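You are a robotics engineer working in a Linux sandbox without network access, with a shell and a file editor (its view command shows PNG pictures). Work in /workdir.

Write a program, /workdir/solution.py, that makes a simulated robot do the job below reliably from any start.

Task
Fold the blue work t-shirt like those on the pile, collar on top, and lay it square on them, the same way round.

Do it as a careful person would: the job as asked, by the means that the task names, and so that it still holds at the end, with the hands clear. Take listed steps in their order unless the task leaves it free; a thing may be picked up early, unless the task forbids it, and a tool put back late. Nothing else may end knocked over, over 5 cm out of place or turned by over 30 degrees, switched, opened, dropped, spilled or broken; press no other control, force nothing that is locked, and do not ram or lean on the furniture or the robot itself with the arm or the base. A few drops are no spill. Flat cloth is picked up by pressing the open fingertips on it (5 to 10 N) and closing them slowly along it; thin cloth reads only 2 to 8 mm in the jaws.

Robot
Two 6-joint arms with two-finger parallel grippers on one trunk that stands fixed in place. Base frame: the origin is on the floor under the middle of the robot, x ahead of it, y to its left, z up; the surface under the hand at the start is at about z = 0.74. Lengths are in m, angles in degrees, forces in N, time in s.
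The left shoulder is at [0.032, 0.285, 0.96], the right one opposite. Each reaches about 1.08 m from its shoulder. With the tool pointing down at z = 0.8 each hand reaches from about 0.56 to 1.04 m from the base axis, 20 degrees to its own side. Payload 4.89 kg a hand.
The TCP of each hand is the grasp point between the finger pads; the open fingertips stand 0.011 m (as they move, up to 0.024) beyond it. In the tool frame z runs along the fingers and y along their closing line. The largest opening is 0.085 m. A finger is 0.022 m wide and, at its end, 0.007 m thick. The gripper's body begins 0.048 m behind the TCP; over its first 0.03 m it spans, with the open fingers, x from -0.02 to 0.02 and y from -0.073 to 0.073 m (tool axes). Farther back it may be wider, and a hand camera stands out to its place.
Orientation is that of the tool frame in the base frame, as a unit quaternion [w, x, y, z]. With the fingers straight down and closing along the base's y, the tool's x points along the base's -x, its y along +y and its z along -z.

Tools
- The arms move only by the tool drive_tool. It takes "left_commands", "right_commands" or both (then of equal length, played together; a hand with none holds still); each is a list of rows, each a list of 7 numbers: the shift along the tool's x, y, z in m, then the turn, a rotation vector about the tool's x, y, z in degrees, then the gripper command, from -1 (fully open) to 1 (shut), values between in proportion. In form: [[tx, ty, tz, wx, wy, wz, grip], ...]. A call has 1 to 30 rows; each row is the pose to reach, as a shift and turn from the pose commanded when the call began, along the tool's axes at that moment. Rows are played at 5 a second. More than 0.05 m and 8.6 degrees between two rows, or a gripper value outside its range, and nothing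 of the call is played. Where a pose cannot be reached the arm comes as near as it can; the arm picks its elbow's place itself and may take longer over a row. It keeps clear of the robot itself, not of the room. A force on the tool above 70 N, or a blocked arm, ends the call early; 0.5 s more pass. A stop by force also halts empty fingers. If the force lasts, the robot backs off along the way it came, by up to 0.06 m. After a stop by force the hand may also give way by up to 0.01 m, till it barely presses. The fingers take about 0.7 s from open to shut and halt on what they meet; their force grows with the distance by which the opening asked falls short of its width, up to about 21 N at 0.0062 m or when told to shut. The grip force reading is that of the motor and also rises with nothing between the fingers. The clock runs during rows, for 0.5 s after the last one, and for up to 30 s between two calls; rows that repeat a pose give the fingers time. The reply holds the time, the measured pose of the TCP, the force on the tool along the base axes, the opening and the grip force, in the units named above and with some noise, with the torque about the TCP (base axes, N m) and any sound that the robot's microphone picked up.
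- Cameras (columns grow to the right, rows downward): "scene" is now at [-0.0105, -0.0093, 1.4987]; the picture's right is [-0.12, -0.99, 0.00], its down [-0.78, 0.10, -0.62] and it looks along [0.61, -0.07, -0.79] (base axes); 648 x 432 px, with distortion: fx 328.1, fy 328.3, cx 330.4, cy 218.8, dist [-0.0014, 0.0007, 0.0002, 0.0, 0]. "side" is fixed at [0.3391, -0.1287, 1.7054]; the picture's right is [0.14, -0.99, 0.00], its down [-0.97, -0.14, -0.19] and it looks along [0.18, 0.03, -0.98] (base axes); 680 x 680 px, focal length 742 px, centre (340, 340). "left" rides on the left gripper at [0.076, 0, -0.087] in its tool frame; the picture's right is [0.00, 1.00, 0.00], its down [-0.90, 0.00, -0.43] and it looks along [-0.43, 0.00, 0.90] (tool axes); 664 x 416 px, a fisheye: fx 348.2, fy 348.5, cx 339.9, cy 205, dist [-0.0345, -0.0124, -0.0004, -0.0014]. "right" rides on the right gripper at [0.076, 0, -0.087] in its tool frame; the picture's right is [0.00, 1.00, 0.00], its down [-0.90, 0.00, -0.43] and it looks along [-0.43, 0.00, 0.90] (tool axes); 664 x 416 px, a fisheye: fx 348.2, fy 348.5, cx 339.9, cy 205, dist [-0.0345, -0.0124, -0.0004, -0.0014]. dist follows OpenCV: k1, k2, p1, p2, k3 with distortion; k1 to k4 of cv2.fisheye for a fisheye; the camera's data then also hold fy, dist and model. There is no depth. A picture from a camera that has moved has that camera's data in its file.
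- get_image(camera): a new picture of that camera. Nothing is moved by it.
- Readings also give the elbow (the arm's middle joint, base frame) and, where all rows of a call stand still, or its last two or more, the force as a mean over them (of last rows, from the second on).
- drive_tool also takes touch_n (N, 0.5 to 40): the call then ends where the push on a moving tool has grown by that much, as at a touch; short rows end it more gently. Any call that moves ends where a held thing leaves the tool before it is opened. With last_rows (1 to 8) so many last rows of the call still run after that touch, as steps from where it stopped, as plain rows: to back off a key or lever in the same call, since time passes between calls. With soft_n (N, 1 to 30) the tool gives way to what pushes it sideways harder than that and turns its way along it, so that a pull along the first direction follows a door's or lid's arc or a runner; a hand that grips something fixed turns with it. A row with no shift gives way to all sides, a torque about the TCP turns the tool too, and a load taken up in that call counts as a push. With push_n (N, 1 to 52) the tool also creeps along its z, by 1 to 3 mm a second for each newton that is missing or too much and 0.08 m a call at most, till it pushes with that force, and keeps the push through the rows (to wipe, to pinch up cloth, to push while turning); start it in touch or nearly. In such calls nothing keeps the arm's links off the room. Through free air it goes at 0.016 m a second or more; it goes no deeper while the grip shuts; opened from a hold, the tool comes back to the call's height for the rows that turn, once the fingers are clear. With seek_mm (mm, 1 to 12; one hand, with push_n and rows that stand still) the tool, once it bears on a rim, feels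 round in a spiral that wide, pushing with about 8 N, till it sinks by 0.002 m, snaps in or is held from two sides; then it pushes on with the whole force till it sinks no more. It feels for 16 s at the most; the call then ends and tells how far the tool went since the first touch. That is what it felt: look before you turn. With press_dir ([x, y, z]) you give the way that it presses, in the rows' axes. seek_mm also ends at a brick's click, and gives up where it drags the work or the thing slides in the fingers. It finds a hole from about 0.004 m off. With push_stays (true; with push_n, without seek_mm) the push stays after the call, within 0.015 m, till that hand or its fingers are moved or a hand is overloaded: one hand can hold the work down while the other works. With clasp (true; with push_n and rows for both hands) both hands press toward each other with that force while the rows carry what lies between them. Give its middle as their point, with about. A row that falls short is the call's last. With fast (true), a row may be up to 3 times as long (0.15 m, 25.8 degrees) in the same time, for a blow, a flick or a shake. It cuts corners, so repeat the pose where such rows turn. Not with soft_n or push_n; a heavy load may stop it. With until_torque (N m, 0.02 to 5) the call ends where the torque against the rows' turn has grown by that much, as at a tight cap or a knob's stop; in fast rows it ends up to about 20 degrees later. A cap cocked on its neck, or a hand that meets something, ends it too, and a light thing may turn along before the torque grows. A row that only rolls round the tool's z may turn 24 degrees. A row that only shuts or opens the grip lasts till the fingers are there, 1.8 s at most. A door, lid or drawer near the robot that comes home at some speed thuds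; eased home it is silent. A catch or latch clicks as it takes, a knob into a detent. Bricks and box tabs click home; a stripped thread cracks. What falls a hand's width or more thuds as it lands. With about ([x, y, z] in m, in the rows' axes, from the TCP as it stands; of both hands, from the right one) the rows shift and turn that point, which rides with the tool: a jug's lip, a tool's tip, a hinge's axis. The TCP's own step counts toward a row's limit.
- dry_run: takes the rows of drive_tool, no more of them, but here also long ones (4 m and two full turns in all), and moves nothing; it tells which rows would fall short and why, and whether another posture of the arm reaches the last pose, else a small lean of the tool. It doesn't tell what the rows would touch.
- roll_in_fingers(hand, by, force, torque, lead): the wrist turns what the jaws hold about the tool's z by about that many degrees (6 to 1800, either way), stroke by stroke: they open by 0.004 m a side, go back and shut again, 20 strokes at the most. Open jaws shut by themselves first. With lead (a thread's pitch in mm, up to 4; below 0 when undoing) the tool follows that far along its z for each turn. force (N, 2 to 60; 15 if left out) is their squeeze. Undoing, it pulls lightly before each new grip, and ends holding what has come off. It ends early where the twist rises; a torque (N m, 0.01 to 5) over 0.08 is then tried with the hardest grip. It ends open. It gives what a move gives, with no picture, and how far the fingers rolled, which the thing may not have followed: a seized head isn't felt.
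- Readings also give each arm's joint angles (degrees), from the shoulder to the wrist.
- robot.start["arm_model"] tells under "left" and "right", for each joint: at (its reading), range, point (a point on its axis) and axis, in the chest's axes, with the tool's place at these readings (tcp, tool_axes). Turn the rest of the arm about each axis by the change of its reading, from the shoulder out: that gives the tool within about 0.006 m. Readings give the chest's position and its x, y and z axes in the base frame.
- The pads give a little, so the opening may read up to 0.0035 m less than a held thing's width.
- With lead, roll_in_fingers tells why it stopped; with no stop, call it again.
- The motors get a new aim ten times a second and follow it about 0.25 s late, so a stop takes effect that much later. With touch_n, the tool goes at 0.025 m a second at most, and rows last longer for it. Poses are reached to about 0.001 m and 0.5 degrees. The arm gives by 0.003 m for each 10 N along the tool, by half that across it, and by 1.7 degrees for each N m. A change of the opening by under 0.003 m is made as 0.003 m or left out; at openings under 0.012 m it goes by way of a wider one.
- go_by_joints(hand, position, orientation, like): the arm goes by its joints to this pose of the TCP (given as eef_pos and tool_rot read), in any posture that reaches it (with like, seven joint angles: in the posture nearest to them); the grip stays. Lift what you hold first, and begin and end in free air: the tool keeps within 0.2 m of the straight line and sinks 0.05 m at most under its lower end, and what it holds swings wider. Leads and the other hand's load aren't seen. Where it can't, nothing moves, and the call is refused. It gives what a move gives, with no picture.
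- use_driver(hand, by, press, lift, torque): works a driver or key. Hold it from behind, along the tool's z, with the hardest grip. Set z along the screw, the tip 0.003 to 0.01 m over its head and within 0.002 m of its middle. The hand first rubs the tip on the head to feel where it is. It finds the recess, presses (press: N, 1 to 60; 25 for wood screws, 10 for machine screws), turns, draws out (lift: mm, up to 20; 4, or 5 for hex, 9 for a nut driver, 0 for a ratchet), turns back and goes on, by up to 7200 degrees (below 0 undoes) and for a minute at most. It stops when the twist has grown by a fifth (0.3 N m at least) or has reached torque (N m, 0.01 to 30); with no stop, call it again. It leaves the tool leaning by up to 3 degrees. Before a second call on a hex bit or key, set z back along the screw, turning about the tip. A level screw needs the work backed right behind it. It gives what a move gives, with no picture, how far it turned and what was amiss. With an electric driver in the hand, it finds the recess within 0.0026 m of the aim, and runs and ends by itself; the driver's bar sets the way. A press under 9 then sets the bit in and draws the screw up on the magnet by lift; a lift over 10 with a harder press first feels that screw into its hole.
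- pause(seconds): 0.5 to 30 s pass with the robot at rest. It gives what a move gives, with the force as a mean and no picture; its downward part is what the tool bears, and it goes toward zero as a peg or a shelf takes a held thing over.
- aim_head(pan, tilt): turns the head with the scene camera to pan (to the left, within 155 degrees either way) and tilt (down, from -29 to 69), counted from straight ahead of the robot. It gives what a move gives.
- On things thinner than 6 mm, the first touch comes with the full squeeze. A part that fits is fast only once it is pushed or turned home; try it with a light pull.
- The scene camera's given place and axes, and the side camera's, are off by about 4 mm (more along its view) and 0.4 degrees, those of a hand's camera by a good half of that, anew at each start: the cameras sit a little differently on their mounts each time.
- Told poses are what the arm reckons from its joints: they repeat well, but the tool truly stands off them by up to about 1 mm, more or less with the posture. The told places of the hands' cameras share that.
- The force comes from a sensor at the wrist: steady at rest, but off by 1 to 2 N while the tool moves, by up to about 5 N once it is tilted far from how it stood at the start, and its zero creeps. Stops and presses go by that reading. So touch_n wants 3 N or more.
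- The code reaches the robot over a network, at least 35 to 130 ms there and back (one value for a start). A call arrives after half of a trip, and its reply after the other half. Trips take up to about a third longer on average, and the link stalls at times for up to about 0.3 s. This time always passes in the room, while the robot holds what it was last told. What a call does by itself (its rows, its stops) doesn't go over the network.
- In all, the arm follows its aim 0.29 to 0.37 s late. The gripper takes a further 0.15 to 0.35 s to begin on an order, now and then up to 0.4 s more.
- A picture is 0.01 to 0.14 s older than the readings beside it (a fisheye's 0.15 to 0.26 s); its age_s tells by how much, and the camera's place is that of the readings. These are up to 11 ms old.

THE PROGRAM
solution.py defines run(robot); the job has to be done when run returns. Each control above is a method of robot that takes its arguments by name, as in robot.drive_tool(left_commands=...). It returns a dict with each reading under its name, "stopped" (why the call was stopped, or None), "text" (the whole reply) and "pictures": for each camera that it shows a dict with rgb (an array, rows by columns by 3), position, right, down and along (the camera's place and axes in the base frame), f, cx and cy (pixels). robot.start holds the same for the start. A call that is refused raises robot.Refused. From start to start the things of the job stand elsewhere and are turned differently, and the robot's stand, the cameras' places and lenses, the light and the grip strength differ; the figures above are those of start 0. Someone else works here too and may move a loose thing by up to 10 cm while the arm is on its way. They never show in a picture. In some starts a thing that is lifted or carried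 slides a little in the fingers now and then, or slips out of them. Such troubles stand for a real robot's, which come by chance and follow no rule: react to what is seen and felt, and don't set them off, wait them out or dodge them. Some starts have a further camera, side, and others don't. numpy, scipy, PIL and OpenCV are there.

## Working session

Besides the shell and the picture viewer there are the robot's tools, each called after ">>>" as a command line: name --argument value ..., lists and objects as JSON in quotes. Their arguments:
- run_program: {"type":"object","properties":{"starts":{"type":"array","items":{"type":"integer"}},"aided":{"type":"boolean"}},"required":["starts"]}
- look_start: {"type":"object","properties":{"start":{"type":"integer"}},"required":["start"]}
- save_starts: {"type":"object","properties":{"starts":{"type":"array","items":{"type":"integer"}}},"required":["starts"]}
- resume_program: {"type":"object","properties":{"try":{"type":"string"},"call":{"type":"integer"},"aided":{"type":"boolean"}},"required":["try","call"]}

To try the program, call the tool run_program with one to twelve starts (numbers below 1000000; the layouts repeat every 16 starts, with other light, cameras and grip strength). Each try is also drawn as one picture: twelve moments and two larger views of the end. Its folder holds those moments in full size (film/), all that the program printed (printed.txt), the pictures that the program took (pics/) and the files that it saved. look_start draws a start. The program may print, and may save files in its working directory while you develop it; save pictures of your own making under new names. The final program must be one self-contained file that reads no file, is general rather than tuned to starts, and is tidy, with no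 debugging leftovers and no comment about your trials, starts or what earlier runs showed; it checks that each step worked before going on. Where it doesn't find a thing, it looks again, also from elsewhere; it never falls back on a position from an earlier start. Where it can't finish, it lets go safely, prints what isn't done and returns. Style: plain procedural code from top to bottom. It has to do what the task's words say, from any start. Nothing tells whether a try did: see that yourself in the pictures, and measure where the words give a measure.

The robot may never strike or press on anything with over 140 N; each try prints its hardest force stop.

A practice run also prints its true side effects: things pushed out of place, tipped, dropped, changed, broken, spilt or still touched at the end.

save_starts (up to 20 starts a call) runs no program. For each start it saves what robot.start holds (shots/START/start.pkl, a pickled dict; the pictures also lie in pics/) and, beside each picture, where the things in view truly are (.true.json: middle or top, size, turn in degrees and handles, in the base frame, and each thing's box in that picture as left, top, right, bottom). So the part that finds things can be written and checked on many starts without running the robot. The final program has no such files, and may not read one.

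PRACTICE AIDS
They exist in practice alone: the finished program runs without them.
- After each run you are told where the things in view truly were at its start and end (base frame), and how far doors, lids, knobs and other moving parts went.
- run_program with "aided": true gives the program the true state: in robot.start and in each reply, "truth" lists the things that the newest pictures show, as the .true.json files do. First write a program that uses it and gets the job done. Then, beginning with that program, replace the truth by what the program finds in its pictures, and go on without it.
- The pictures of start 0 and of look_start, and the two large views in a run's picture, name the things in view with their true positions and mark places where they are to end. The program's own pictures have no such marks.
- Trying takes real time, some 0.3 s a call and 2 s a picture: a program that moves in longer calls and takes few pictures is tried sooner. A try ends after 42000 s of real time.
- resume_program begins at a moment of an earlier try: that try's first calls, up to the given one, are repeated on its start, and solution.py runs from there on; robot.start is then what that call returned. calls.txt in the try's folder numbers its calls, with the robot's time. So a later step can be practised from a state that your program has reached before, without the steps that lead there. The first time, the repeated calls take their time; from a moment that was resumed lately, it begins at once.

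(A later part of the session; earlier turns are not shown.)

```bash
cd /workdir; cat sim/bot.py sim/ex.py sim/r1.py sim/r2.py sim/e4.py; cat laid.py; cat build.py
```

```text
"""Stand-in robot with my own cloth; runs solution.py closed loop."""
import pickle, sys, os, copy, time, json, glob, inspect, numpy as np, cv2
sys.path.insert(0,'/workdir/sim')
from scipy.spatial.transform import Rotation, Slerp
from rig import *
PILES={0:(0.542,-0.512,-89),1:(0.465,-0.241,-71),2:(0.532,-0.461,-87),3:(0.775,-0.39,-92),4:(0.81,-0.41,-75),5:(0.538,-0.479,-95),6:(0.538,-0.295,-103),7:(0.562,-0.878,-107),8:(0.42,-0.468,-83),9:(0.607,-0.564,-104),10:(0.64,-0.262,-100),11:(0.626,-0.464,-73),12:(0.745,-0.48,-82),13:(0.592,-0.432,-77),14:(0.727,-0.581,-73),15:(0.574,-0.375,-77)}
HEAPS=[(0.54,-0.075),(0.53,0.131),(0.553,0.116),(0.806,0.199),(0.699,0.151),(0.486,0.077),(0.563,0.177),(0.563,-0.425),(0.531,0.072),(0.567,-0.054),(0.629,0.141),(0.591,0.018),(0.705,0.064),(0.548,-0.001),(0.704,-0.127),(0.524,0.122)]
BENCH=[(.26,.74),(.20,.93),(.25,.84),(.55,.94),(.50,.89),(.21,.78),(.26,.8),(.31,.40),(.21,.80),(.36,.74),(.30,.94),(.31,.83),(.40,.79),(.25,.80),(.40,.69),(.25,.8)]
class Refused(Exception): pass
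def load(path='/workdir/solution.py'):
    G={}; exec(compile(open(path).read(),'<solution>','exec'),G); return G
def params(seed):
    g=np.random.default_rng(seed+1000); lu=lambda a,b:float(np.exp(g.uniform(np.log(a),np.log(b))))
    return dict(stretch=lu(120,400),shear=lu(40,150),bend=lu(1e-6,8e-6),mu=g.uniform(0.5,0.9),mu_self=g.uniform(0.4,0.9),drag=g.uniform(1.5,3.5))
def heap(seed):
    f=f'/tmp/heap{seed}.npy'
    if not os.path.exists(f):
        g=np.random.default_rng(seed); r=Rig(bend=2e-5,mu_self=0.9); c=r.c; c.flat([0,0,g.uniform(0,360)],g.random()<0.5)
        r.pinch({'left':(c.point((g.uniform(-.2,.2),g.uniform(0.08,0.6))),0)}); r.go(left=[0,0,1.5],speed=0.5); r.wait(1)
        r.go(left=[*g.uniform(-.06,.06,2),0.82],speed=0.5); r.release(wait=2); np.save(f,c.X-[*(c.X.min(0)+c.X.max(0))[:2]/2,0])
    return np.load(f)
class Bot:
    Refused=Refused
    def __init__(s,G,seed,**par):
        s.G=G; s.seed=seed; k=s.k=seed%16; s.rng=np.random.default_rng(seed); s.par={**params(seed),**par}; s.c=c=Cloth(**s.par)
        s.start=pickle.load(open(f'/workdir/shots/{k}/start.pkl','rb')); s.pile=np.array(PILES[k])+[0,0,90]; s.home=s.pile.copy(); c.pile(s.pile)
        s.bench={'front':BENCH[k][0],'back':BENCH[k][0]+0.79,'left':BENCH[k][1],'right':s.pile[1]-0.47}; c.e['PAR'][8:10]=BENCH[k]
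        c.X[:]=heap(seed)+[*HEAPS[k],0]; c.advance(200)
        s.t=0; s.P={}; s.w={h:0.085 for h in H}; s.grips={}; s.w0={}; s.F={h:np.zeros(3) for h in H}; s.calls=0; s.film=[]; s.warn=[]
        for h in H:
            w,x,y,z=s.start[h+'_tool_rot']; s.P[h]=(np.array(s.start[h+'_eef_pos']),Rotation.from_quat([x,y,z,w]).as_matrix())
        s.aim=dict(s.P); s.want=dict(s.w); s.slip=0
        s.cams=copy.deepcopy(s.start['pictures']); s.gaze=s.start['head pan, tilt']; s.err={n:(s.rng.normal(0,0.002,3)*q,Rotation.from_rotvec(s.rng.normal(0,0.25,3)*q,degrees=True).as_matrix()) for n,q in(('scene',1),('side',1),('left',.55),('right',.55))}
        s.restart()
    def restart(s): s.start={**s.start,**s.reply({n:s.get_image(n)['pictures'][n] for n in('scene','left','right')})}
    def truth(s):
        p=lambda *uv:s.c.point(uv).round(3).tolist()
        return [{'name':'blue','centre':[*HEAPS[s.k],0.78],'own_corners':[p(-.22,.64),p(.22,.64),p(-.345,.19),p(.345,.19)],'neck':p(0,.025),'top_z':round(float(s.c.X[:,2].max()),3)},{'name':'folded','centre':s.pile[:2].tolist(),'yaw':s.pile[2]-90}]
    def reply(s,pics={},stopped=None):
        r={'stopped':stopped,'time_s':s.t,'text':'','pictures':pics,'truth':s.truth() if pics else []}
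        for h,(p,R) in s.P.items():
            x,y,z,w=Rotation.from_matrix(R).as_quat()
            r.update({h+'_eef_pos':p.copy(),h+'_tool_rot':[w,x,y,z],h+'_grip_width':round(max(s.w[h],0.004 if s.grips.get(h) else 0),4),h+'_wrist_force':s.F[h].round(1).tolist()})
        return r
    def tip(s,h): p,R=s.P[h]; return p+R[:,2]*s.G['fingertip'](s.w[h])
    def floor(s,xy):
        a=np.radians(s.pile[2]); d=xy[:2]-s.pile[:2]
        return 0.779 if abs(d@[np.cos(a),np.sin(a)])<0.186 and abs(d@[-np.sin(a),np.cos(a)])<0.143 else T
    def sync(s): s.c.set_pins([(k,w) for h in s.grips for k,w,*_ in s.grips[h]])
    def tick(s):
        for h in H:
            (p,R),(pa,Ra)=s.P[h],s.aim[h]; q=0.33; old=s.tip(h)
            if np.abs(pa-p).max()+np.abs(Ra-R).max()>1e-6:
                s.P[h]=(p+(pa-p)*q,R@Rotation.from_rotvec(Rotation.from_matrix(R.T@Ra).as_rotvec()*q).as_matrix())
            dw=np.clip(s.want[h]-s.w[h],-0.004,0.004); tip=s.tip(h); R=s.P[h][1]; fl=s.floor(tip); low=tip[2]-0.011*abs(R[2,0])-fl
            if dw<-1e-4 and h not in s.grips and low<0.005 and s.want[h]<s.w[h]-0.003:
                yaw=s.G['yaw_of'](R); a=np.radians(yaw); Y=R.T@np.array([[np.cos(a),-np.sin(a),0],[np.sin(a),np.cos(a),0],[0,0,1]]); base=np.array([*tip[:2],fl])
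                s.grips[h]=[(k,w,Y@l[0]+R.T@(base-tip),Y@l[1]+R.T@(base-tip)) for k,w,l in grab(s.c,base,yaw,s.w[h])]; s.w0[h]=s.w[h]; s.sync()
            if h in s.grips and dw>1e-4 and s.w[h]>0.008 and (low>0.003 or s.w[h]>=s.w0[h]-0.002 or s.want[h]-s.w[h]<0.0045): del s.grips[h]; s.sync()
            if s.grips.get(h) and tip[2]>T+0.1 and s.rng.random()<s.slip*0.04: s.grips[h]=[]; s.sync(); s.warn.append(f'slip {h} {s.t:.0f}')
            s.w[h]+=dw; tip=s.tip(h)
            if tip[2]<0.765:
                a=np.radians(s.pile[2]); ax,ay=np.array([np.cos(a),np.sin(a)]),np.array([-np.sin(a),np.cos(a)])
                f=np.array([tip[:2]+R[:2,1]*g*(s.w[h]/2+0.004) for g in(-1,1)])-s.pile[:2]; u,v=f@ax,f@ay; pen=0.154-np.abs(v)
                if (np.abs(u)<0.186).all() and pen.max()>0:
                    if pen.max()>0.03: s.warn.append(f'{h} hit the pile {s.t:.0f}')
                    else:
                        sg=-np.sign(v[0]); shift=ay*sg*pen.max(); turn=np.degrees((pen[1]-pen[0])*sg/(u[1]-u[0]+1e-9))*(abs(u[1]-u[0])>0.05)*0.3*(pen.min()>-0.01)
                        on=s.c.X[:,2]>0.777; on&=np.linalg.norm(s.c.X[:,:2]-s.pile[:2],axis=1)<0.28
                        if on.mean()>0.8: b=np.radians(turn); s.c.X[:,:2]=(s.c.X[:,:2]-s.pile[:2])@np.array([[np.cos(b),np.sin(b)],[-np.sin(b),np.cos(b)]])+s.pile[:2]+shift
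                        s.pile=s.pile+[*shift,turn]; s.c.pile(s.pile)
        goal=[]
        for h in s.grips:
            q=np.clip(1-s.w[h]/s.w0[h],0,1); tip=s.tip(h); goal+=[tip+s.P[h][1]@(a+(b-a)*q) for _,_,a,b in s.grips[h]]
        goal=np.array(goal).reshape(-1,3)
        if len(goal): goal[:,2]=np.maximum(goal[:,2],[s.floor(g)+0.0013 for g in goal])
        f=s.c.advance(10,goal); i=0; s.F={h:np.zeros(3) for h in H}
        for h in s.grips: s.F[h]=f[i:i+len(s.grips[h])].sum(0).astype(float); i+=len(s.grips[h])
        s.t+=0.04
    def idle(s,t):
        for _ in range(int(round(t/0.04))): s.tick()
    def drive_tool(s,left_commands=None,right_commands=None,fast=False,touch_n=None,**k):
        cm={h:c for h,c in (('left',left_commands),('right',right_commands)) if c}; G=s.G
        assert len({len(c) for c in cm.values()})==1
        n=len(next(iter(cm.values()))); assert 1<=n<=30
        P0=dict(s.aim); lim=3 if fast else 1; F0=dict(s.F); why=None; s.idle(0.12)
        for i in range(n):
            legs={}; dur=0.2
            for h,c in cm.items():
                p0,R0=P0[h]; p=p0+R0@np.array(c[i][:3]); R=R0@Rotation.from_rotvec(c[i][3:6],degrees=True).as_matrix()
                spin=Rotation.from_matrix(s.aim[h][1].T@R).as_rotvec(); d=np.linalg.norm(p-s.aim[h][0]); a=np.degrees(np.linalg.norm(spin))
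                if d>0.05*lim+1e-3 or a>8.6*lim+0.2: raise Refused(f'row {i} {h} {d:.3f} {a:.1f}')
                legs[h]=(*s.aim[h],p,spin); s.want[h]=(1-c[i][6])/2*0.085; po=G['posture'](h,p,R)
                if touch_n: dur=max(dur,d/0.025)
                if d<0.012 and abs(s.want[h]-s.w[h])>0.004: dur=max(dur,0.2+abs(s.want[h]-s.w[h])/0.1)
                if po['span']>0.817 or po['span']<0.15 or abs(po['roll'])>178: s.warn.append(f"reach {h} {p.round(3)} {po['span']:.3f} {po['roll']:.0f} {s.where()}")
            m=int(round(dur/0.04))
            for q in np.arange(1,m+1)/m:
                for h,(p0,R0,p,spin) in legs.items(): s.aim[h]=(p0+(p-p0)*q,R0@Rotation.from_rotvec(spin*q).as_matrix())
                s.tick()
                if touch_n and any(-(s.F[h]-F0[h])@G['unit'](l[2]-l[0])>touch_n*0.7 for h,l in legs.items()): why='touch'; break
            cl=G['gap'](*(G['beads'](G['limbs'](h,*s.aim[h],s.w[h])) for h in H))
            if cl<0.003: s.warn.append(f'clearance {cl:.3f} {s.aim["left"][0].round(2)} {s.aim["right"][0].round(2)} {s.where()}')
            if why: break
        s.idle(0.6); s.calls+=1
        for h in H: s.P[h]=s.aim[h]
        return s.reply(stopped=why)
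    def where(s): return '>'.join(f.function for f in inspect.stack(0)[::-1] if f.filename=='<solution>')
    def aim_head(s,pan,tilt): s.gaze=(pan,tilt); s.idle(1.2); return s.reply()
    def pause(s,seconds): s.idle(seconds); return s.reply()
    def get_image(s,camera):
        G=s.G; told=dict(s.cams[camera])
        if camera=='scene':
            pan,tilt=np.radians(s.gaze); al=np.array([np.cos(pan)*np.cos(tilt),np.sin(pan)*np.cos(tilt),-np.sin(tilt)]); ri=np.array([np.sin(pan),-np.cos(pan),0])
            told.update(along=al,right=ri,down=np.cross(al,ri))
        elif camera in s.P:
            p,R=s.P[camera]; told.update(position=p+R@[0.076,0,-0.087],right=R@[0,1,0],down=R@[-0.903,0,-0.43],along=R@[-0.43,0,0.903])
        c=dict(told); dp,dR=s.err[camera]; c['position']=np.array(c['position'])+dp
        for a in('right','down','along'): c[a]=dR@c[a]
        Hh,W=c['rgb'].shape[:2]
        if ('rays',camera) not in s.cams: s.cams['rays',camera]=G['rays']({**c,'right':[1,0,0],'down':[0,1,0],'along':[0,0,1]},*np.meshgrid(np.arange(W,dtype=float),np.arange(Hh,dtype=float))).astype('f4')
        d=s.cams['rays',camera]@np.array([c['right'],c['down'],c['along']],'f4'); o=c['position']; dz=np.minimum(d[...,2],-1e-3)
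        hit=lambda z:(o[0]+(z-o[2])/dz*d[...,0],o[1]+(z-o[2])/dz*d[...,1])
        im=np.zeros((Hh,W,3),'u1'); im[:]=(90,90,85); x,y=hit(T); b=s.bench; on=(x>b['front'])&(x<b['back'])&(y<b['left'])&(y>b['right'])
        im[on]=(150,145,115); zb=np.where(on,dz/(T-0.002-o[2]),0).astype('f4'); a=np.radians(s.pile[2])
        for z in (0.745,0.76,0.775):
            x,y=hit(z); x=x-s.pile[0]; y=y-s.pile[1]; u,v=x*np.cos(a)+y*np.sin(a),y*np.cos(a)-x*np.sin(a)
            m=(u>-0.186)&(np.abs(v)<0.143); m[m]=u[m]<0.186-np.interp(np.abs(v[m]),*PATTERN[:6].T)
            im[m]=TEX[((0.186-u[m])*1000).astype(int),(350-v[m]*1000).astype(int)] if z>0.77 else BLUE; zb[m]=dz[m]/(z-o[2])
        u,v,_=G['project'](c,s.c.X); rel=s.c.X-o; s.c.draw(im,u,v,np.where(rel@c['along']>0.25*np.linalg.norm(rel,axis=1),1/np.linalg.norm(rel,axis=1),0),zb)
        told['rgb']=im; s.idle(0.2)
        return s.reply({camera:told})
    def snap(s,label,centre=None,size=1.0,px=330,kind='top'):
        s.film.append((s.c.view((s.c.X.min(0)+s.c.X.max(0))[:2 if kind=='top' else 3]/2 if centre is None else np.array(centre),size,px,kind),f'{s.seed} {label} {s.t:.0f}'))
def hook(G,name,before=None,after=None):
    f=G[name]
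    def g(*a,**k):
        if before: before(*a)
        r=f(*a,**k)
        if after: after(r,*a)
        return r
    G[name]=g
def batch(fn,seeds,cols=6,path='/workdir/v/m0.png'):
    import multiprocessing as mp
    cv2.setNumThreads(1)
    with mp.get_context('fork').Pool(2) as pool: out=pool.map(fn,seeds,1)
    ims=[];lab=[]
    for film,text in out:
        print(text); film=film[:cols] if cols>0 else film
        if cols>0 and film: film=film+[(film[0][0]*0,'')]*(cols-len(film))
        ims+=[f[0] for f in film]; lab+=[f[1] for f in film]
    if ims: sheet(ims,abs(cols),path,lab)
    return out
def prepare(seed,**par):
    os.makedirs(f'/tmp/s{seed}',exist_ok=True); os.chdir(f'/tmp/s{seed}'); os.system('rm -f *')
    G=load(); b=Bot(G,seed,**par); S=G['S']; G['save']=G['topview']=G['watch']=lambda *a,**k:None
    def survey(): S['pile']=b.pile.copy(); S['bench']=dict(b.bench); return b.c.X.mean(0)[:2].astype(float)
    G['survey']=survey
    return G,b,S
def score(b,pile=None):
    """size and edge errors of the folded shirt against the pile (cm), fill of its box, height"""
    c=b.c; pile=b.pile if pile is None else pile; a=np.radians(pile[2]); d=c.X[:,:2]-pile[:2]; u,v=d@[np.cos(a),np.sin(a)],d@[-np.sin(a),np.cos(a)]
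    im=c.view(pile[:2],0.6,300,bg=(0,0,0)); o=c.e['OUT'][:90000].reshape(300,300,4); m=o[...,3]!=0; box=cv2.minAreaRect(np.argwhere(m).astype('f4'))
    n=c.point((0,0.025))[:2]-pile[:2]
    return f"far {100*(u.max()-.186):+.1f} near {100*(-u.min()-.186):+.1f} left {100*(v.max()-.143):+.1f} right {100*(-v.min()-.143):+.1f} neck {100*(n@[-np.sin(a),np.cos(a)]):+.1f} fill {m.sum()/np.prod(box[1]):.2f} front {(o[...,3]<0).sum()/m.sum():.2f} top {100*(c.X[:,2].max()-0.779):.1f}"
from bot import *
class Ex(Rig):
    """shirt top at x=0.64 looking toward -x; plan(across,down)"""
    def __init__(s,seed,face,**par):
        s.par={**params(seed),**par}; super().__init__(**s.par); s.seed=seed; s.c.flat([0.64,0,180],face); s.film=[]; s.pile=np.array([0.45,-1.0,0]); s.c.pile(s.pile); s.rng=np.random.default_rng(seed)
    def snap(s,l,kind='top',size=0.75,centre=None):
        c=s.c; s.film.append((c.view((c.X.min(0)+c.X.max(0))[:2 if kind=='top' else 3]/2 if centre is None else centre,size,280,kind),f"{s.seed} {l}"+(f" b{s.par['bend']*1e6:.0f} s{s.par['shear']:.0f}" if not s.film else '')))
    def take(s,a,b,yaws=(0,0),width=0.04,floor=T):
        n=lambda:s.rng.normal(0,0.003,2); s.pinch({'left':(np.array(a)+n(),yaws[0]),'right':(np.array(b)+n(),yaws[1])},width,floor)
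    def arc(s,a,b,h,end=0.012,stretch=0.01,floor=T):
        A,B=s.pos['left'].copy(),s.pos['right'].copy(); u=(A-B)/np.linalg.norm(A-B)*stretch/2
        for q,z in ((0.12,0.55),(0.3,0.9),(0.5,1),(0.75,0.8),(0.92,0.45),(1,0)):
            s.go(left=[*(A[:2]+(np.array(a)-A[:2])*q+u[:2]*(q<1)),floor+end+h*z],right=[*(B[:2]+(np.array(b)-B[:2])*q-u[:2]*(q<1)),floor+end+h*z],speed=0.15)
        s.wait(0.3); s.release()
    def line(s,mid,z,span,ang=90,speed=0.2):
        d=np.array([np.cos(np.radians(ang)),np.sin(np.radians(ang))])*span/2; s.go(left=[*(mid+d),z],right=[*(mid-d),z],speed=speed)
    def span(s): return np.linalg.norm(s.pos['left']-s.pos['right'])
    def done(s):
        s.wait(1); s.snap('end',size=0.55,centre=s.pile[:2]); return s.film,f'{s.seed} {score(s)}'
P=lambda a,d:np.array([0.64-d,a])
def sleeves_in(r):
    r.take(P(0.295,0.225),P(-0.295,0.225),(90-37,90+37)); r.arc(P(0.14,0.225),P(-0.14,0.225),0.05,stretch=0)
def sides(r):
    for s in (1,-1):
        r.take(P(s*0.2,0.08),P(s*0.205,0.622),(90,90)); r.arc(P(s*0.085,0.08),P(s*0.08,0.622),0.05)
def hem(r):
    r.take(P(0.115,0.625),P(-0.115,0.625),(0,0)); r.arc(P(0.115,0.125),P(-0.115,0.125),0.14)
from bot import *
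import traceback
def one(seed):
    G,b,S=prepare(seed); t0=time.time()
    for n in ('lay_end','inspect_side'): hook(G,n,after=lambda r,*a,n=n:b.snap(n,size=1.0,px=250))
    for n in ('inspect_strip','inspect_packet'): hook(G,n,after=lambda r,*a,n=n:b.snap(n,size=0.75,px=250))
    try: G['run'](b)
    except Exception: b.warn.insert(0,traceback.format_exc()[-400:])
    b.snap('end',b.pile[:2],0.6,250); return b.film[-8:],f'{seed} t={b.t:.0f} lays={S["lays"]} real={time.time()-t0:.0f} {score(b)} {b.warn[:2]}'
batch(one,[int(a) for a in sys.argv[1:]],8)
from bot import *
def one(seed):
    G,b,S=prepare(seed); t0=time.time()
    def spread():
        fit=np.array([max(b.bench['front']+0.3,0.7),min(b.bench['left']-0.05,0.48),-90.]); b.c.flat(fit); b.c.still=0
        G['look_along'](fit,{"left": [-0.06, 0.28], "right": [-0.08, 0.8]},0.085); return fit
    G['spread_out']=spread; n=[0]
    def carried(*a):
        n[0]+=1
        if n[0] in (2,): b.snap('carry',kind='top')
        if n[0] in (4,): b.snap('carry',kind='front',size=0.6); b.snap('carry',kind='side',size=0.6)
    hook(G,'carry',after=carried); hook(G,'inspect_strip',before=lambda *a:(b.idle(1),b.snap('strip',size=0.8),b.c.X.__imul__([1,1,-1]),b.snap('below',size=0.8),b.c.X.__imul__([1,1,-1])))
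    G['run'](b); b.snap('end',b.pile[:2],0.6); return b.film,f'{seed} t={b.t:.0f} real={time.time()-t0:.0f} {score(b)} {b.warn[:2]}'
batch(one,[0,1,5,6,11,13])
from ex import *
import sys
def far_side(r,mode):
    r.c.flat([0.7,0.32,-90],True); Q=lambda a,d:np.array([0.7+a,0.32-d])
    a=(0.2,0.143,0.143)[mode]; b=(0.207,0.207,0.143)[mode]
    r.take(Q(-a,np.interp(a,*PATTERN[:6].T)+0.014),Q(-b,0.627),(-90+24*(mode==0),45 if mode<2 else 90)); sp=r.span(); m=np.array([0.52,-0.03])
    r.line(m,T+0.2,sp); r.line(m,T+0.66,sp); r.wait(0.5); sp2=sp+0.04
    y0,y1=-0.03+sp2/2,-0.03-sp2/2; xc=0.72
    def to(xl,xr,zl,zr=None,back=0,speed=0.3): r.go(left=[xl,y0-back,T+zl],right=[xr,y1+back,T+(zr or zl)],speed=speed)
    to(0.28,0.28+b-a,0.6)
    if mode==0:
        to(0.55,0.55,0.32); to(xc+0.17,xc+0.17,0.06); to(xc+0.143,xc+0.143,0.075,back=0.005); to(xc+0.085,xc+0.08,0.015,back=0.015,speed=0.15)
    else:
        to(0.55,0.55+b-a,0.3); to(xc+0.135,xc+0.135+b-a,0.03); to(xc+0.138,xc+0.143,0.012,0.06 if mode==1 else 0.012,0.01,0.15)
        if mode==1: to(xc+0.138,xc+0.075,0.012,0.012,0.016,0.15)
    r.release()
def frame(r):
    a,b=r.c.point((0.075,0))[:2],r.c.point((-0.075,0))[:2]; o=(a+b)/2; t=(r.c.point((0,0.64))[:2]-o); t=t/np.linalg.norm(t); l=np.array([-t[1],t[0]])
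    return lambda a,d:o+l*a+t*d
def arc(r,a,b,hl,hr):
    A,B=r.pos['left'].copy(),r.pos['right'].copy()
    for q,z in ((0.12,0.55),(0.3,0.9),(0.5,1),(0.75,0.8),(0.92,0.45),(1,0)):
        r.go(left=[*(A[:2]+(a-A[:2])*q+[0,0.008*(q<1)]),T+0.012+hl*z],right=[*(B[:2]+(b-B[:2])*q-[0,0.008*(q<1)]),T+0.012+hr*z],speed=0.15)
    r.wait(0.3); r.release()
def near_side(r,mode):
    Q=frame(r); p=lambda a,d:r.c.point((a,d))[:2]; s=1 if p(0.3,0.2)[0]<p(-0.3,0.2)[0] else -1
    if mode==0:
        r.take(p(s*0.325,0.192),p(s*0.205,0.622),(0,45)); arc(r,Q(0.025,0.192),Q(-0.075,0.622),0.12,0.05)
    elif mode==1:
        r.take(p(s*0.2,0.072),p(s*0.205,0.622),(-66,45)); arc(r,Q(-0.086,0.072),Q(-0.075,0.622),0.05,0.05); r.snap('half',size=0.8)
        r.pinch({'left':(p(s*0.325,0.192),0)}); A=r.pos['left'][:2].copy(); B=Q(0.025,0.192)
        for q,z in ((0.15,0.05),(0.5,0.1),(0.85,0.05),(1,0.018)): r.go(left=[*(A+(B-A)*q),T+z],speed=0.15)
        r.release()
    else:
        r.take(p(s*0.27,0.135),p(s*0.205,0.622),(-45,45)); arc(r,Q(-0.022,0.135),Q(-0.075,0.622),0.1,0.05)
def delta(r):
    Q=frame(r); r.take(Q(0.11,0.032),Q(-0.11,0.032),(-90,-90)); sp=r.span()+0.008; m=Q(0,0.032)
    r.pile=np.array([0.55,-0.7,0]); r.c.pile(r.pile)
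    r.line(Q(0,0.12),T+0.14,sp,0); r.line(Q(0,0.35),T+0.45,sp,0); r.line(Q(0,0.45),T+0.7,sp,0)
    for a in (15,30,45,60,75,90):
        d=np.array([np.cos(np.radians(a)),np.sin(np.radians(a))])*sp/2; mid=Q(0,0.45)+(r.pile[:2]+[0.08,0]-Q(0,0.45))*a/90
        r.go(left=[*(mid+d),T+0.7],right=[*(mid-d),T+0.7],yaw={'left':a-90,'right':a-90},speed=0.2)
    r.wait(1.5); r.snap('hang','front',0.75); r.snap('hang','side',0.75); top=0.779
    for x,z in ((0.08,0.6),(-0.2,0.34),(-0.186,0.34),(0.0,0.16),(0.12,0.05),(0.154,0.02)):
        r.line(r.pile[:2]+[x,0],top+z,sp,speed=0.15)
    r.release()
def E(seed):
    r=Ex(seed,True); far_side(r,seed%3); r.snap(f'far {seed%3}',size=0.8); m=seed//3%3; near_side(r,m)
    if m!=1: r.snap('-',size=0.8)
    r.snap(f'near {m}',size=0.8); delta(r); return r.done()
if __name__=='__main__': batch(E,[0,1,2,3,4,7],6)
import sys,glob,cv2,numpy as np,os
run=sys.argv[1]; ks=sys.argv[2:]
rows=[]
for k in ks:
    ims=[]
    for f in sorted(glob.glob(f'runs/{run}_start{k}/d*.png'))[:6]:
        im=cv2.imread(f)[30:380,110:520]; im=cv2.resize(im,None,fx=0.8,fy=0.8,interpolation=cv2.INTER_AREA)
        im=np.clip(im.astype(float)*1.35,0,255).astype('u1')
        cv2.putText(im,k+' '+os.path.basename(f)[:-4],(5,18),0,0.6,(0,0,255),2); ims.append(im)
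    while len(ims)<6: ims.append(ims[0]*0)
    rows.append(np.hstack(ims))
cv2.imwrite('v/m0.png',np.vstack(rows))
import sys,ast,builtins,symtable
src=''.join(open('dev/'+f+'.py').read() for f in sys.argv[1:])
open('solution.py','w').write(src)
top=symtable.symtable(src,'solution.py','exec')
known={s.get_name() for s in top.get_symbols() if s.is_assigned() or s.is_imported() or s.is_namespace()}|set(dir(builtins))
used=set()
def walk(t):
    for s in t.get_symbols():
        if s.is_global() and s.is_referenced():
            used.add(s.get_name())
            if s.get_name() not in known: print('UNDEFINED',s.get_name(),'in',t.get_name())
    for c in t.get_children(): walk(c)
walk(top)
print('unused:',sorted(n for n in known-set(dir(builtins))-used-{'run'}))
```

```bash
cd /workdir; grep -v "pic \|truth" /tmp/s1/log.txt | cut -c1-220 | head -40; echo; grep -v "pic \|truth" /tmp/s5/log.txt | cut -c1-220 | head -120
```

```text
variant 1 {'first': 'right', 'hold': 0.2, 'taut': 3.0, 'roll': 0, 'last pinch': 0.04, 'chest twist': 0, 'waist twist': 90}
pile goal [0.465, -0.241, 19.0]
t=3.5 n=4 real=0 | l [0.42 0.62 1.05] F[0.0, 0.0, 0.0] w=0.045 | r [0.47  0.145 1.04 ] F[0.0, 0.0, 0.0] w=0.085
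tips [(-143, 14), (162, 51), (-178, 25), (-23, 75), (124, 40), (144, 6), (89, 42), (113, 7), (-5, 9), (8, 8), (19, 11), (64, 21), (30, 12), (42, 3), (51, 6)]
t=5.8 n=5 real=0 | l [0.42 0.62 1.05] F[0.0, 0.0, 0.0] w=0.045 | r [0.394 0.026 0.882] F[0.0, 0.0, 0.0] w=0.045
target right [0.394, 0.026] [0.989, 0.145] 0.02 ->
t=8.2 n=7 real=0 | l [0.42 0.62 1.05] F[0.0, 0.0, 0.0] w=0.045 | r [ 0.42 -0.4   1.05] F[0.0, 0.0, 0.0] w=0.045
t=11.9 n=8 real=0 | l [0.42 0.62 1.05] F[0.0, 0.0, 0.0] w=0.045 | r [0.471 0.145 1.04 ] F[0.0, 0.0, 0.0] w=0.085
tips [(-142, 11), (163, 51), (-179, 27), (-23, 75), (124, 39), (143, 6), (87, 37), (112, 5), (-8, 7), (-1, 4), (11, 11), (66, 24), (30, 12), (53, 4)]
t=14.2 n=5 real=0 | l [0.42 0.62 1.05] F[0.0, 0.0, 0.0] w=0.045 | r [0.395 0.026 0.882] F[0.0, 0.0, 0.0] w=0.045
target right [0.395, 0.026] [0.988, 0.152] 0.02 ->
t=16.5 n=7 real=0 | l [0.42 0.62 1.05] F[0.0, 0.0, 0.0] w=0.045 | r [ 0.42 -0.4   1.05] F[0.0, 0.0, 0.0] w=0.045
t=19.0 n=8 real=0 | l [0.42 0.62 1.05] F[0.0, 0.0, 0.0] w=0.045 | r [0.471 0.145 1.04 ] F[0.0, 0.0, 0.0] w=0.085
tips [(-142, 11), (163, 51), (-179, 27), (-23, 75), (124, 39), (143, 6), (87, 37), (112, 5), (-8, 7), (-1, 4), (11, 11), (66, 24), (30, 12), (53, 4)]
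t=21.4 n=5 real=0 | l [0.42 0.62 1.05] F[0.0, 0.0, 0.0] w=0.045 | r [0.395 0.026 0.882] F[0.0, 0.0, 0.0] w=0.045
target right [0.395, 0.026] [0.988, 0.152] 0.02 ->
t=23.7 n=7 real=0 | l [0.42 0.62 1.05] F[0.0, 0.0, 0.0] w=0.045 | r [ 0.42 -0.4   1.05] F[0.0, 0.0, 0.0] w=0.045
t=26.2 n=8 real=0 | l [0.42 0.62 1.05] F[0.0, 0.0, 0.0] w=0.045 | r [0.471 0.145 1.04 ] F[0.0, 0.0, 0.0] w=0.085
tips [(-142, 11), (163, 51), (-179, 27), (-23, 75), (124, 39), (143, 6), (87, 37), (112, 5), (-8, 7), (-1, 4), (11, 11), (66, 24), (30, 12), (53, 4)]
t=28.5 n=5 real=0 | l [0.42 0.62 1.05] F[0.0, 0.0, 0.0] w=0.045 | r [0.395 0.026 0.882] F[0.0, 0.0, 0.0] w=0.045
target right [0.395, 0.026] [0.988, 0.152] 0.02 ->
t=30.8 n=7 real=0 | l [0.42 0.62 1.05] F[0.0, 0.0, 0.0] w=0.045 | r [ 0.42 -0.4   1.05] F[0.0, 0.0, 0.0] w=0.045
t=33.4 n=8 real=0 | l [0.42 0.62 1.05] F[0.0, 0.0, 0.0] w=0.045 | r [0.471 0.145 1.04 ] F[0.0, 0.0, 0.0] w=0.085
tips [(-142, 11), (163, 51), (-179, 27), (-23, 75), (124, 39), (143, 6), (87, 37), (112, 5), (-8, 7), (-1, 4), (11, 11), (66, 24), (30, 12), (53, 4)]
t=35.7 n=5 real=0 | l [0.42 0.62 1.05] F[0.0, 0.0, 0.0] w=0.045 | r [0.395 0.026 0.882] F[0.0, 0.0, 0.0] w=0.045
target right [0.395, 0.026] [0.988, 0.152] 0.02 ->
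t=38.0 n=7 real=0 | l [0.42 0.62 1.05] F[0.0, 0.0, 0.0] w=0.045 | r [ 0.42 -0.4   1.05] F[0.0, 0.0, 0.0] w=0.045
t=40.5 n=8 real=0 | l [0.42 0.62 1.05] F[0.0, 0.0, 0.0] w=0.045 | r [0.471 0.145 1.04 ] F[0.0, 0.0, 0.0] w=0.085
tips [(-142, 11), (163, 51), (-179, 27), (-23, 75), (124, 39), (143, 6), (87, 37), (112, 5), (-8, 7), (-1, 4), (11, 11), (66, 24), (30, 12), (53, 4)]
t=42.8 n=5 real=0 | l [0.42 0.62 1.05] F[0.0, 0.0, 0.0] w=0.045 | r [0.395 0.026 0.882] F[0.0, 0.0, 0.0] w=0.045
target right [0.395, 0.026] [0.988, 0.152] 0.02 ->
t=45.2 n=7 real=0 | l [0.42 0.62 1.05] F[0.0, 0.0, 0.0] w=0.045 | r [ 0.42 -0.4   1.05] F[0.0, 0.0, 0.0] w=0.045
t=47.7 n=8 real=0 | l [0.42 0.62 1.05] F[0.0, 0.0, 0.0] w=0.045 | r [0.471 0.145 1.04 ] F[0.0, 0.0, 0.0] w=0.085
tips [(-142, 11), (163, 51), (-179, 27), (-23, 75), (124, 39), (143, 6), (87, 37), (112, 5), (-8, 7), (-1, 4), (11, 11), (66, 24), (30, 12), (53, 4)]
t=50.0 n=5 real=0 | l [0.42 0.62 1.05] F[0.0, 0.0, 0.0] w=0.045 | r [0.395 0.026 0.882] F[0.0, 0.0, 0.0] w=0.045
target right [0.395, 0.026] [0.988, 0.152] 0.02 ->
t=52.3 n=7 real=0 | l [0.42 0.62 1.05] F[0.0, 0.0, 0.0] w=0.045 | r [ 0.42 -0.4   1.05] F[0.0, 0.0, 0.0] w=0.045
TROUBLE the shirt could not be spread out
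t=53.4 n=2 real=0 | l [0.42 0.62 1.05] F[0.0, 0.0, 0.0] w=0.045 | r [ 0.42 -0.4   1.05] F[0.0, 0.0, 0.0] w=0.045

variant 4 {'first': 'left', 'hold': 0.2, 'taut': 3.0, 'roll': 1, 'last pinch': 0.04, 'chest twist': 0, 'waist twist': 0}
pile goal [0.538, -0.479, -5.0]
t=3.9 n=6 real=0 | l [0.464 0.066 1.04 ] F[0.0, 0.0, 0.0] w=0.085 | r [ 0.42 -0.4   1.05] F[0.0, 0.0, 0.0] w=0.045
tips [(-136, 92), (-96, 48), (-136, 6), (-72, 11), (119, 50), (-40, 18), (5, 85), (95, 86), (-25, 22), (145, 0), (81, 48), (-1, 11), (21, 12), (28, 3), (39, 9), (59, 6)]
t=6.2 n=5 real=0 | l [ 0.399 -0.064  0.882] F[0.0, 0.0, 0.0] w=0.045 | r [ 0.42 -0.4   1.05] F[0.0, 0.0, 0.0] w=0.045
target left [0.399, -0.064] [-0.759, 0.651] 0.02 -> [0.385, -0.053] [-0.763, 0.646]
t=8.2 n=5 real=0 | l [ 0.385 -0.053  0.762] F[0.0, 0.0, 0.0] w=0.04 | r [ 0.42 -0.4   1.05] F[0.0, 0.0, 0.0] w=0.045
t=9.7 n=2 real=0 | l [ 0.385 -0.053  0.764] F[-0.0, 0.1, -0.0] w=0.004 | r [ 0.42 -0.4   1.05] F[0.0, 0.0, 0.0] w=0.045
t=13.2 n=14 real=1 | l [0.55 0.12 1.56] F[-0.0, -0.0, -1.0] w=0.004 | r [ 0.42 -0.4   1.05] F[0.0, 0.0, 0.0] w=0.045
hanging 0.648 0 0.0
t=17.7 n=12 real=1 | l [0.55  0.32  1.168] F[0.0, -0.1, -0.5] w=0.004 | r [ 0.42 -0.4   1.05] F[0.0, 0.0, 0.0] w=0.045
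t=21.6 n=9 real=0 | l [0.55  0.32  1.168] F[0.0, -0.1, -0.5] w=0.004 | r [ 0.556 -0.091  0.882] F[0.0, 0.0, 0.0] w=0.045
target right [0.556, -0.091] [0.0, 1.0] 0.045 -> [0.55, -0.083] [-0.299, 0.954]
t=23.8 n=6 real=0 | l [0.55  0.32  1.168] F[0.0, -0.1, -0.5] w=0.004 | r [ 0.55  -0.083  0.762] F[0.0, 0.0, 0.0] w=0.04
t=25.3 n=2 real=0 | l [0.55  0.32  1.168] F[0.0, -0.2, -0.6] w=0.004 | r [ 0.55  -0.083  0.764] F[0.0, 0.3, 0.0] w=0.004
t=28.4 n=12 real=1 | l [0.5   0.288 1.4  ] F[0.1, -1.0, -0.5] w=0.004 | r [ 0.5  -0.28  1.4 ] F[-0.1, 1.0, -0.5] w=0.004
t=30.5 n=7 real=0 | l [0.5   0.322 1.4  ] F[0.1, -3.3, -0.4] w=0.004 | r [ 0.5   -0.315  1.4  ] F[-0.1, 3.4, -0.5] w=0.004
hanging 0.444 233 0.638
t=36.2 n=18 real=1 | l [0.814 0.392 0.888] F[-0.0, -2.5, -0.3] w=0.004 | r [ 0.814 -0.23   0.888] F[-0.2, 2.5, -0.4] w=0.004
near end [0.475, 0.047] [0.618, 0.365] [0.482, -0.065] blunt False off -0.034 left
t=39.0 n=1 real=0 | l [0.814 0.392 0.888] F[0.0, 0.0, 0.0] w=0.045 | r [ 0.814 -0.23   0.888] F[-0.1, 0.1, -0.3] w=0.004
t=41.5 n=9 real=0 | l [0.475 0.047 0.882] F[0.0, 0.0, 0.0] w=0.045 | r [ 0.814 -0.23   0.888] F[-0.1, 0.1, -0.3] w=0.004
target left [0.475, 0.047] [1.0, 0.0] 0.045 -> [0.478, 0.011] [0.948, 0.317]
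t=43.6 n=6 real=0 | l [0.478 0.011 0.762] F[0.0, 0.0, 0.0] w=0.04 | r [ 0.814 -0.23   0.888] F[-0.1, 0.1, -0.3] w=0.004
t=45.1 n=2 real=0 | l [0.478 0.011 0.764] F[0.2, 0.3, 0.2] w=0.004 | r [ 0.814 -0.23   0.888] F[-0.1, 0.1, -0.2] w=0.004
t=48.2 n=12 real=1 | l [0.5   0.224 1.4  ] F[-0.0, -0.2, -0.5] w=0.004 | r [ 0.5   -0.224  1.4  ] F[0.0, 0.2, -0.5] w=0.004
t=51.2 n=10 real=1 | l [0.5   0.279 1.4  ] F[-0.0, -2.5, -0.5] w=0.004 | r [ 0.5   -0.279  1.4  ] F[0.1, 2.5, -0.5] w=0.004
hanging 0.532 0 0.558
t=57.3 n=20 real=1 | l [0.902 0.313 0.908] F[-0.1, -1.9, -0.3] w=0.004 | r [ 0.902 -0.23   0.908] F[-0.1, 1.9, -0.3] w=0.004
near end [0.469, 0.045] [0.575, 0.229] [0.475, 0.033] blunt False off 0.004 right
t=60.1 n=1 real=0 | l [0.902 0.313 0.908] F[-0.0, -0.1, -0.3] w=0.004 | r [ 0.902 -0.23   0.908] F[0.0, 0.0, 0.0] w=0.045
t=62.6 n=9 real=0 | l [0.902 0.313 0.908] F[-0.0, -0.1, -0.3] w=0.004 | r [0.469 0.045 0.882] F[0.0, 0.0, 0.0] w=0.045
target right [0.469, 0.045] [1.0, 0.0] 0.045 -> [0.482, 0.052] [0.953, 0.303]
t=64.7 n=6 real=0 | l [0.902 0.313 0.908] F[-0.0, -0.1, -0.3] w=0.004 | r [0.482 0.052 0.762] F[0.0, 0.0, 0.0] w=0.04
t=66.2 n=2 real=0 | l [0.902 0.313 0.908] F[-0.1, -0.1, -0.3] w=0.004 | r [0.482 0.052 0.764] F[0.2, 0.3, 0.1] w=0.004
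t=69.6 n=13 real=1 | l [0.5   0.276 1.4  ] F[0.1, -1.3, -0.5] w=0.004 | r [ 0.5   -0.276  1.4  ] F[-0.1, 1.3, -0.5] w=0.004
t=71.8 n=8 real=0 | l [0.5   0.314 1.4  ] F[0.1, -3.7, -0.5] w=0.004 | r [ 0.5   -0.314  1.4  ] F[-0.1, 3.7, -0.5] w=0.004
hanging 0.512 9 0.628
t=77.3 n=17 real=1 | l [0.882 0.382 0.904] F[-0.0, -2.9, -0.3] w=0.004 | r [ 0.882 -0.23   0.904] F[-0.2, 2.8, -0.3] w=0.004
near end [0.529, -0.02] [0.618, 0.293] [0.528, -0.045] blunt True off -0.096 left
t=80.1 n=1 real=0 | l [0.882 0.382 0.904] F[0.0, 0.0, 0.0] w=0.045 | r [ 0.882 -0.23   0.904] F[0.0, 0.0, 0.0] w=0.045
t=82.4 n=8 real=0 | l [0.618 0.293 0.882] F[0.0, 0.0, 0.0] w=0.045 | r [ 0.528 -0.045  0.882] F[0.0, 0.0, 0.0] w=0.045
target left [0.618, 0.293] [0.707, -0.707] 0.045 -> [0.611, 0.268] [0.662, -0.75]
target right [0.528, -0.045] [0.707, 0.707] 0.045 -> [0.533, -0.036] [0.799, 0.601]
t=84.5 n=5 real=0 | l [0.611 0.268 0.762] F[0.0, 0.0, 0.0] w=0.04 | r [ 0.533 -0.036  0.762] F[0.0, 0.0, 0.0] w=0.04
t=86.0 n=2 real=0 | l [0.611 0.268 0.764] F[0.1, -0.1, -0.2] w=0.004 | r [ 0.533 -0.036  0.764] F[0.1, 0.0, 0.2] w=0.004
t=89.0 n=11 real=1 | l [0.5   0.157 1.4  ] F[-0.1, -0.3, -0.7] w=0.004 | r [ 0.5   -0.157  1.4  ] F[0.1, 0.3, -0.3] w=0.004
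t=90.7 n=14 real=0 | l [0.5   0.182 1.4  ] F[-0.1, -2.8, -0.8] w=0.004 | r [ 0.5   -0.182  1.4  ] F[0.1, 2.8, -0.2] w=0.004
hanging 0.56 0 0.363
t=96.8 n=20 real=1 | l [0.92  0.174 0.924] F[-0.3, -1.8, -0.4] w=0.004 | r [ 0.92  -0.174  0.924] F[0.1, 1.8, -0.1] w=0.004
collars [] 0.451 0.0
t=99.6 n=1 real=0 | l [0.92  0.174 0.924] F[-0.2, -0.1, -0.5] w=0.004 | r [ 0.92  -0.174  0.924] F[0.0, 0.0, 0.0] w=0.045
t=102.3 n=10 real=1 | l [0.92  0.174 0.924] F[-0.2, -0.1, -0.5] w=0.004 | r [0.471 0.195 0.884] F[0.0, 0.0, 0.0] w=0.045
target right [0.484, 0.2] [0.94, 0.342] 0 -> [0.495, 0.203] [0.94, 0.342]
t=104.2 n=5 real=0 | l [0.92  0.174 0.924] F[0.0, 0.0, 0.0] w=0.004 | r [0.481 0.198 0.763] F[0.0, 0.0, 0.0] w=0.04
t=105.7 n=2 real=0 | l [0.92  0.174 0.924] F[-0.3, -0.1, -0.5] w=0.004 | r [0.48  0.198 0.766] F[0.4, -0.5, 0.4] w=0.004
t=109.0 n=13 real=1 | l [0.5  0.28 1.4 ] F[0.1, -1.8, -0.5] w=0.004 | r [ 0.5  -0.28  1.4 ] F[-0.1, 1.8, -0.5] w=0.004
t=111.0 n=8 real=0 | l [0.5   0.311 1.4  ] F[0.1, -4.1, -0.5] w=0.004 | r [ 0.5   -0.311  1.4  ] F[-0.1, 4.1, -0.4] w=0.004
hanging 0.284 0 0.622
t=117.0 n=19 real=1 | l [0.913 0.412 0.804] F[-0.1, -3.3, -0.2] w=0.004 | r [ 0.905 -0.2    0.804] F[-0.3, 3.3, -0.1] w=0.004
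t=118.7 n=5 real=0 | l [0.799 0.395 0.776] F[0.2, -1.1, 0.2] w=0.004 | r [ 0.807 -0.183  0.776] F[0.3, 1.1, 0.5] w=0.004
t=120.0 n=1 real=0 | l [0.799 0.395 0.776] F[0.0, 0.0, 0.0] w=0.045 | r [ 0.807 -0.183  0.776] F[0.0, 0.0, 0.0] w=0.045
t=124.4 n=18 real=1 | l [0.645 0.5   1.01 ] F[0.0, 0.0, 0.0] w=0.085 | r [ 0.645 -0.06   1.01 ] F[0.0, 0.0, 0.0] w=0.085
collars [(3.8, [0.867, -0.213, 73.047])] [0.725, -0.26, 90.0]
t=129.1 n=16 real=1 | l [0.645 0.5   1.01 ] F[0.0, 0.0, 0.0] w=0.085 | r [0.722 0.331 0.884] F[0.0, 0.0, 0.0] w=0.045
target right [0.722, 0.345] [0.707, -0.707] 0.045 -> [0.736, 0.333] [0.843, -0.538]
t=132.6 n=13 real=1 | l [0.645 0.5   1.01 ] F[0.0, 0.0, 0.0] w=0.085 | r [0.722 0.33  0.763] F[0.0, 0.0, 0.0] w=0.04
t=134.2 n=2 real=0 | l [0.645 0.5   1.01 ] F[0.0, 0.0, 0.0] w=0.085 | r [0.721 0.329 0.766] F[0.2, -0.3, -0.1] w=0.004
t=138.9 n=20 real=1 | l [0.42 0.62 1.05] F[0.0, 0.0, 0.0] w=0.045 | r [ 0.55 -0.08  1.56] F[0.0, -0.0, -1.0] w=0.004
hanging 0.66 0 0.0
t=143.2 n=11 real=1 | l [0.42 0.62 1.05] F[0.0, 0.0, 0.0] w=0.045 | r [ 0.55 -0.28  1.18] F[-0.0, 0.1, -0.6] w=0.004
t=147.5 n=11 real=1 | l [ 0.462 -0.055  0.882] F[0.0, 0.0, 0.0] w=0.045 | r [ 0.55 -0.28  1.18] F[-0.0, 0.1, -0.6] w=0.004
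target left [0.462, -0.055] [0.0, -1.0] 0.045 -> [0.457, -0.065] [-0.225, -0.974]
t=149.4 n=5 real=0 | l [ 0.457 -0.065  0.762] F[0.0, 0.0, 0.0] w=0.04 | r [ 0.55 -0.28  1.18] F[-0.0, 0.1, -0.6] w=0.004
t=151.0 n=2 real=0 | l [ 0.457 -0.065  0.764] F[-0.2, -0.1, 0.2] w=0.004 | r [ 0.55 -0.28  1.18] F[-0.0, 0.1, -0.6] w=0.004
t=154.3 n=13 real=1 | l [0.5 0.3 1.4] F[-0.0, -2.6, -0.7] w=0.004 | r [ 0.5  -0.28  1.4 ] F[0.0, 2.6, -0.3] w=0.004
t=155.8 n=7 real=0 | l [0.5  0.32 1.4 ] F[-0.1, -4.9, -0.7] w=0.004 | r [ 0.5   -0.301  1.4  ] F[0.0, 4.9, -0.3] w=0.004
hanging 0.384 0 0.621
t=161.6 n=18 real=1 | l [0.754 0.376 0.874] F[-0.2, -3.8, -0.5] w=0.004 | r [ 0.754 -0.23   0.874] F[-0.0, 3.8, -0.1] w=0.004
near end [0.451, 0.295] [0.452, 0.307] [0.525, -0.141] blunt False off 0.222 right
t=164.3 n=1 real=0 | l [0.754 0.376 0.874] F[-0.0, -0.1, -0.3] w=0.004 | r [ 0.754 -0.23   0.874] F[0.0, 0.0, 0.0] w=0.045
t=167.0 n=10 real=1 | l [0.754 0.376 0.874] F[-0.1, -0.1, -0.3] w=0.004 | r [0.451 0.295 0.882] F[0.0, 0.0, 0.0] w=0.045
target right [0.451, 0.295] [1.0, 0.0] 0.045 -> [0.458, 0.313] [0.986, -0.169]
t=169.0 n=5 real=0 | l [0.754 0.376 0.874] F[-0.0, -0.1, -0.3] w=0.004 | r [0.458 0.313 0.762] F[0.0, 0.0, 0.0] w=0.04
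t=170.5 n=2 real=0 | l [0.754 0.376 0.874] F[-0.1, -0.0, -0.3] w=0.004 | r [0.458 0.313 0.764] F[0.2, 0.1, 0.0] w=0.004
t=173.8 n=13 real=1 | l [0.5   0.171 1.4  ] F[0.1, -0.5, -0.6] w=0.004 | r [ 0.5   -0.171  1.4  ] F[-0.1, 0.6, -0.4] w=0.004
t=176.2 n=13 real=0 | l [0.5   0.212 1.4  ] F[0.1, -3.0, -0.6] w=0.004 | r [ 0.5   -0.212  1.4  ] F[-0.1, 3.0, -0.4] w=0.004
hanging 0.496 0 0.424
t=181.7 n=17 real=1 | l [0.866 0.204 0.9  ] F[-0.0, -2.0, -0.2] w=0.004 | r [ 0.866 -0.204  0.9  ] F[-0.2, 2.0, -0.2] w=0.004
near end [0.463, 0.018] [0.464, 0.136] [0.505, -0.175] blunt True off 0.018 left
t=184.4 n=1 real=0 | l [0.866 0.204 0.9  ] F[0.0, 0.0, 0.0] w=0.045 | r [ 0.866 -0.204  0.9  ] F[0.0, 0.0, 0.0] w=0.045
t=186.8 n=8 real=0 | l [0.464 0.136 0.882] F[0.0, 0.0, 0.0] w=0.045 | r [ 0.505 -0.175  0.882] F[0.0, 0.0, 0.0] w=0.045
target left [0.464, 0.136] [0.707, -0.707] 0.045 -> [0.46, 0.125] [0.806, -0.592]
target right [0.505, -0.175] [0.707, 0.707] 0.045 -> [0.51, -0.151] [0.561, 0.828]
t=188.9 n=5 real=0 | l [0.46  0.125 0.762] F[0.0, 0.0, 0.0] w=0.04 | r [ 0.51  -0.151  0.762] F[0.0, 0.0, 0.0] w=0.04
t=190.4 n=2 real=0 | l [0.46  0.125 0.764] F[0.2, -0.5, -0.1] w=0.004 | r [ 0.51  -0.151  0.764] F[-0.0, 0.5, -0.1] w=0.004
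TROUBLE the shirt could not be spread out
t=191.8 n=1 real=0 | l [0.46  0.125 0.764] F[0.0, 0.0, 0.0] w=0.045 | r [ 0.51  -0.151  0.764] F[0.0, 0.0, 0.0] w=0.045
t=194.3 n=9 real=1 | l [0.42 0.62 1.05] F[0.0, 0.0, 0.0] w=0.045 | r [ 0.42 -0.4   1.05] F[0.0, 0.0, 0.0] w=0.045
```

```bash
cd /workdir; python3 laid.py 013 0 1 2 5 6 13
```

```text
(no output)
```

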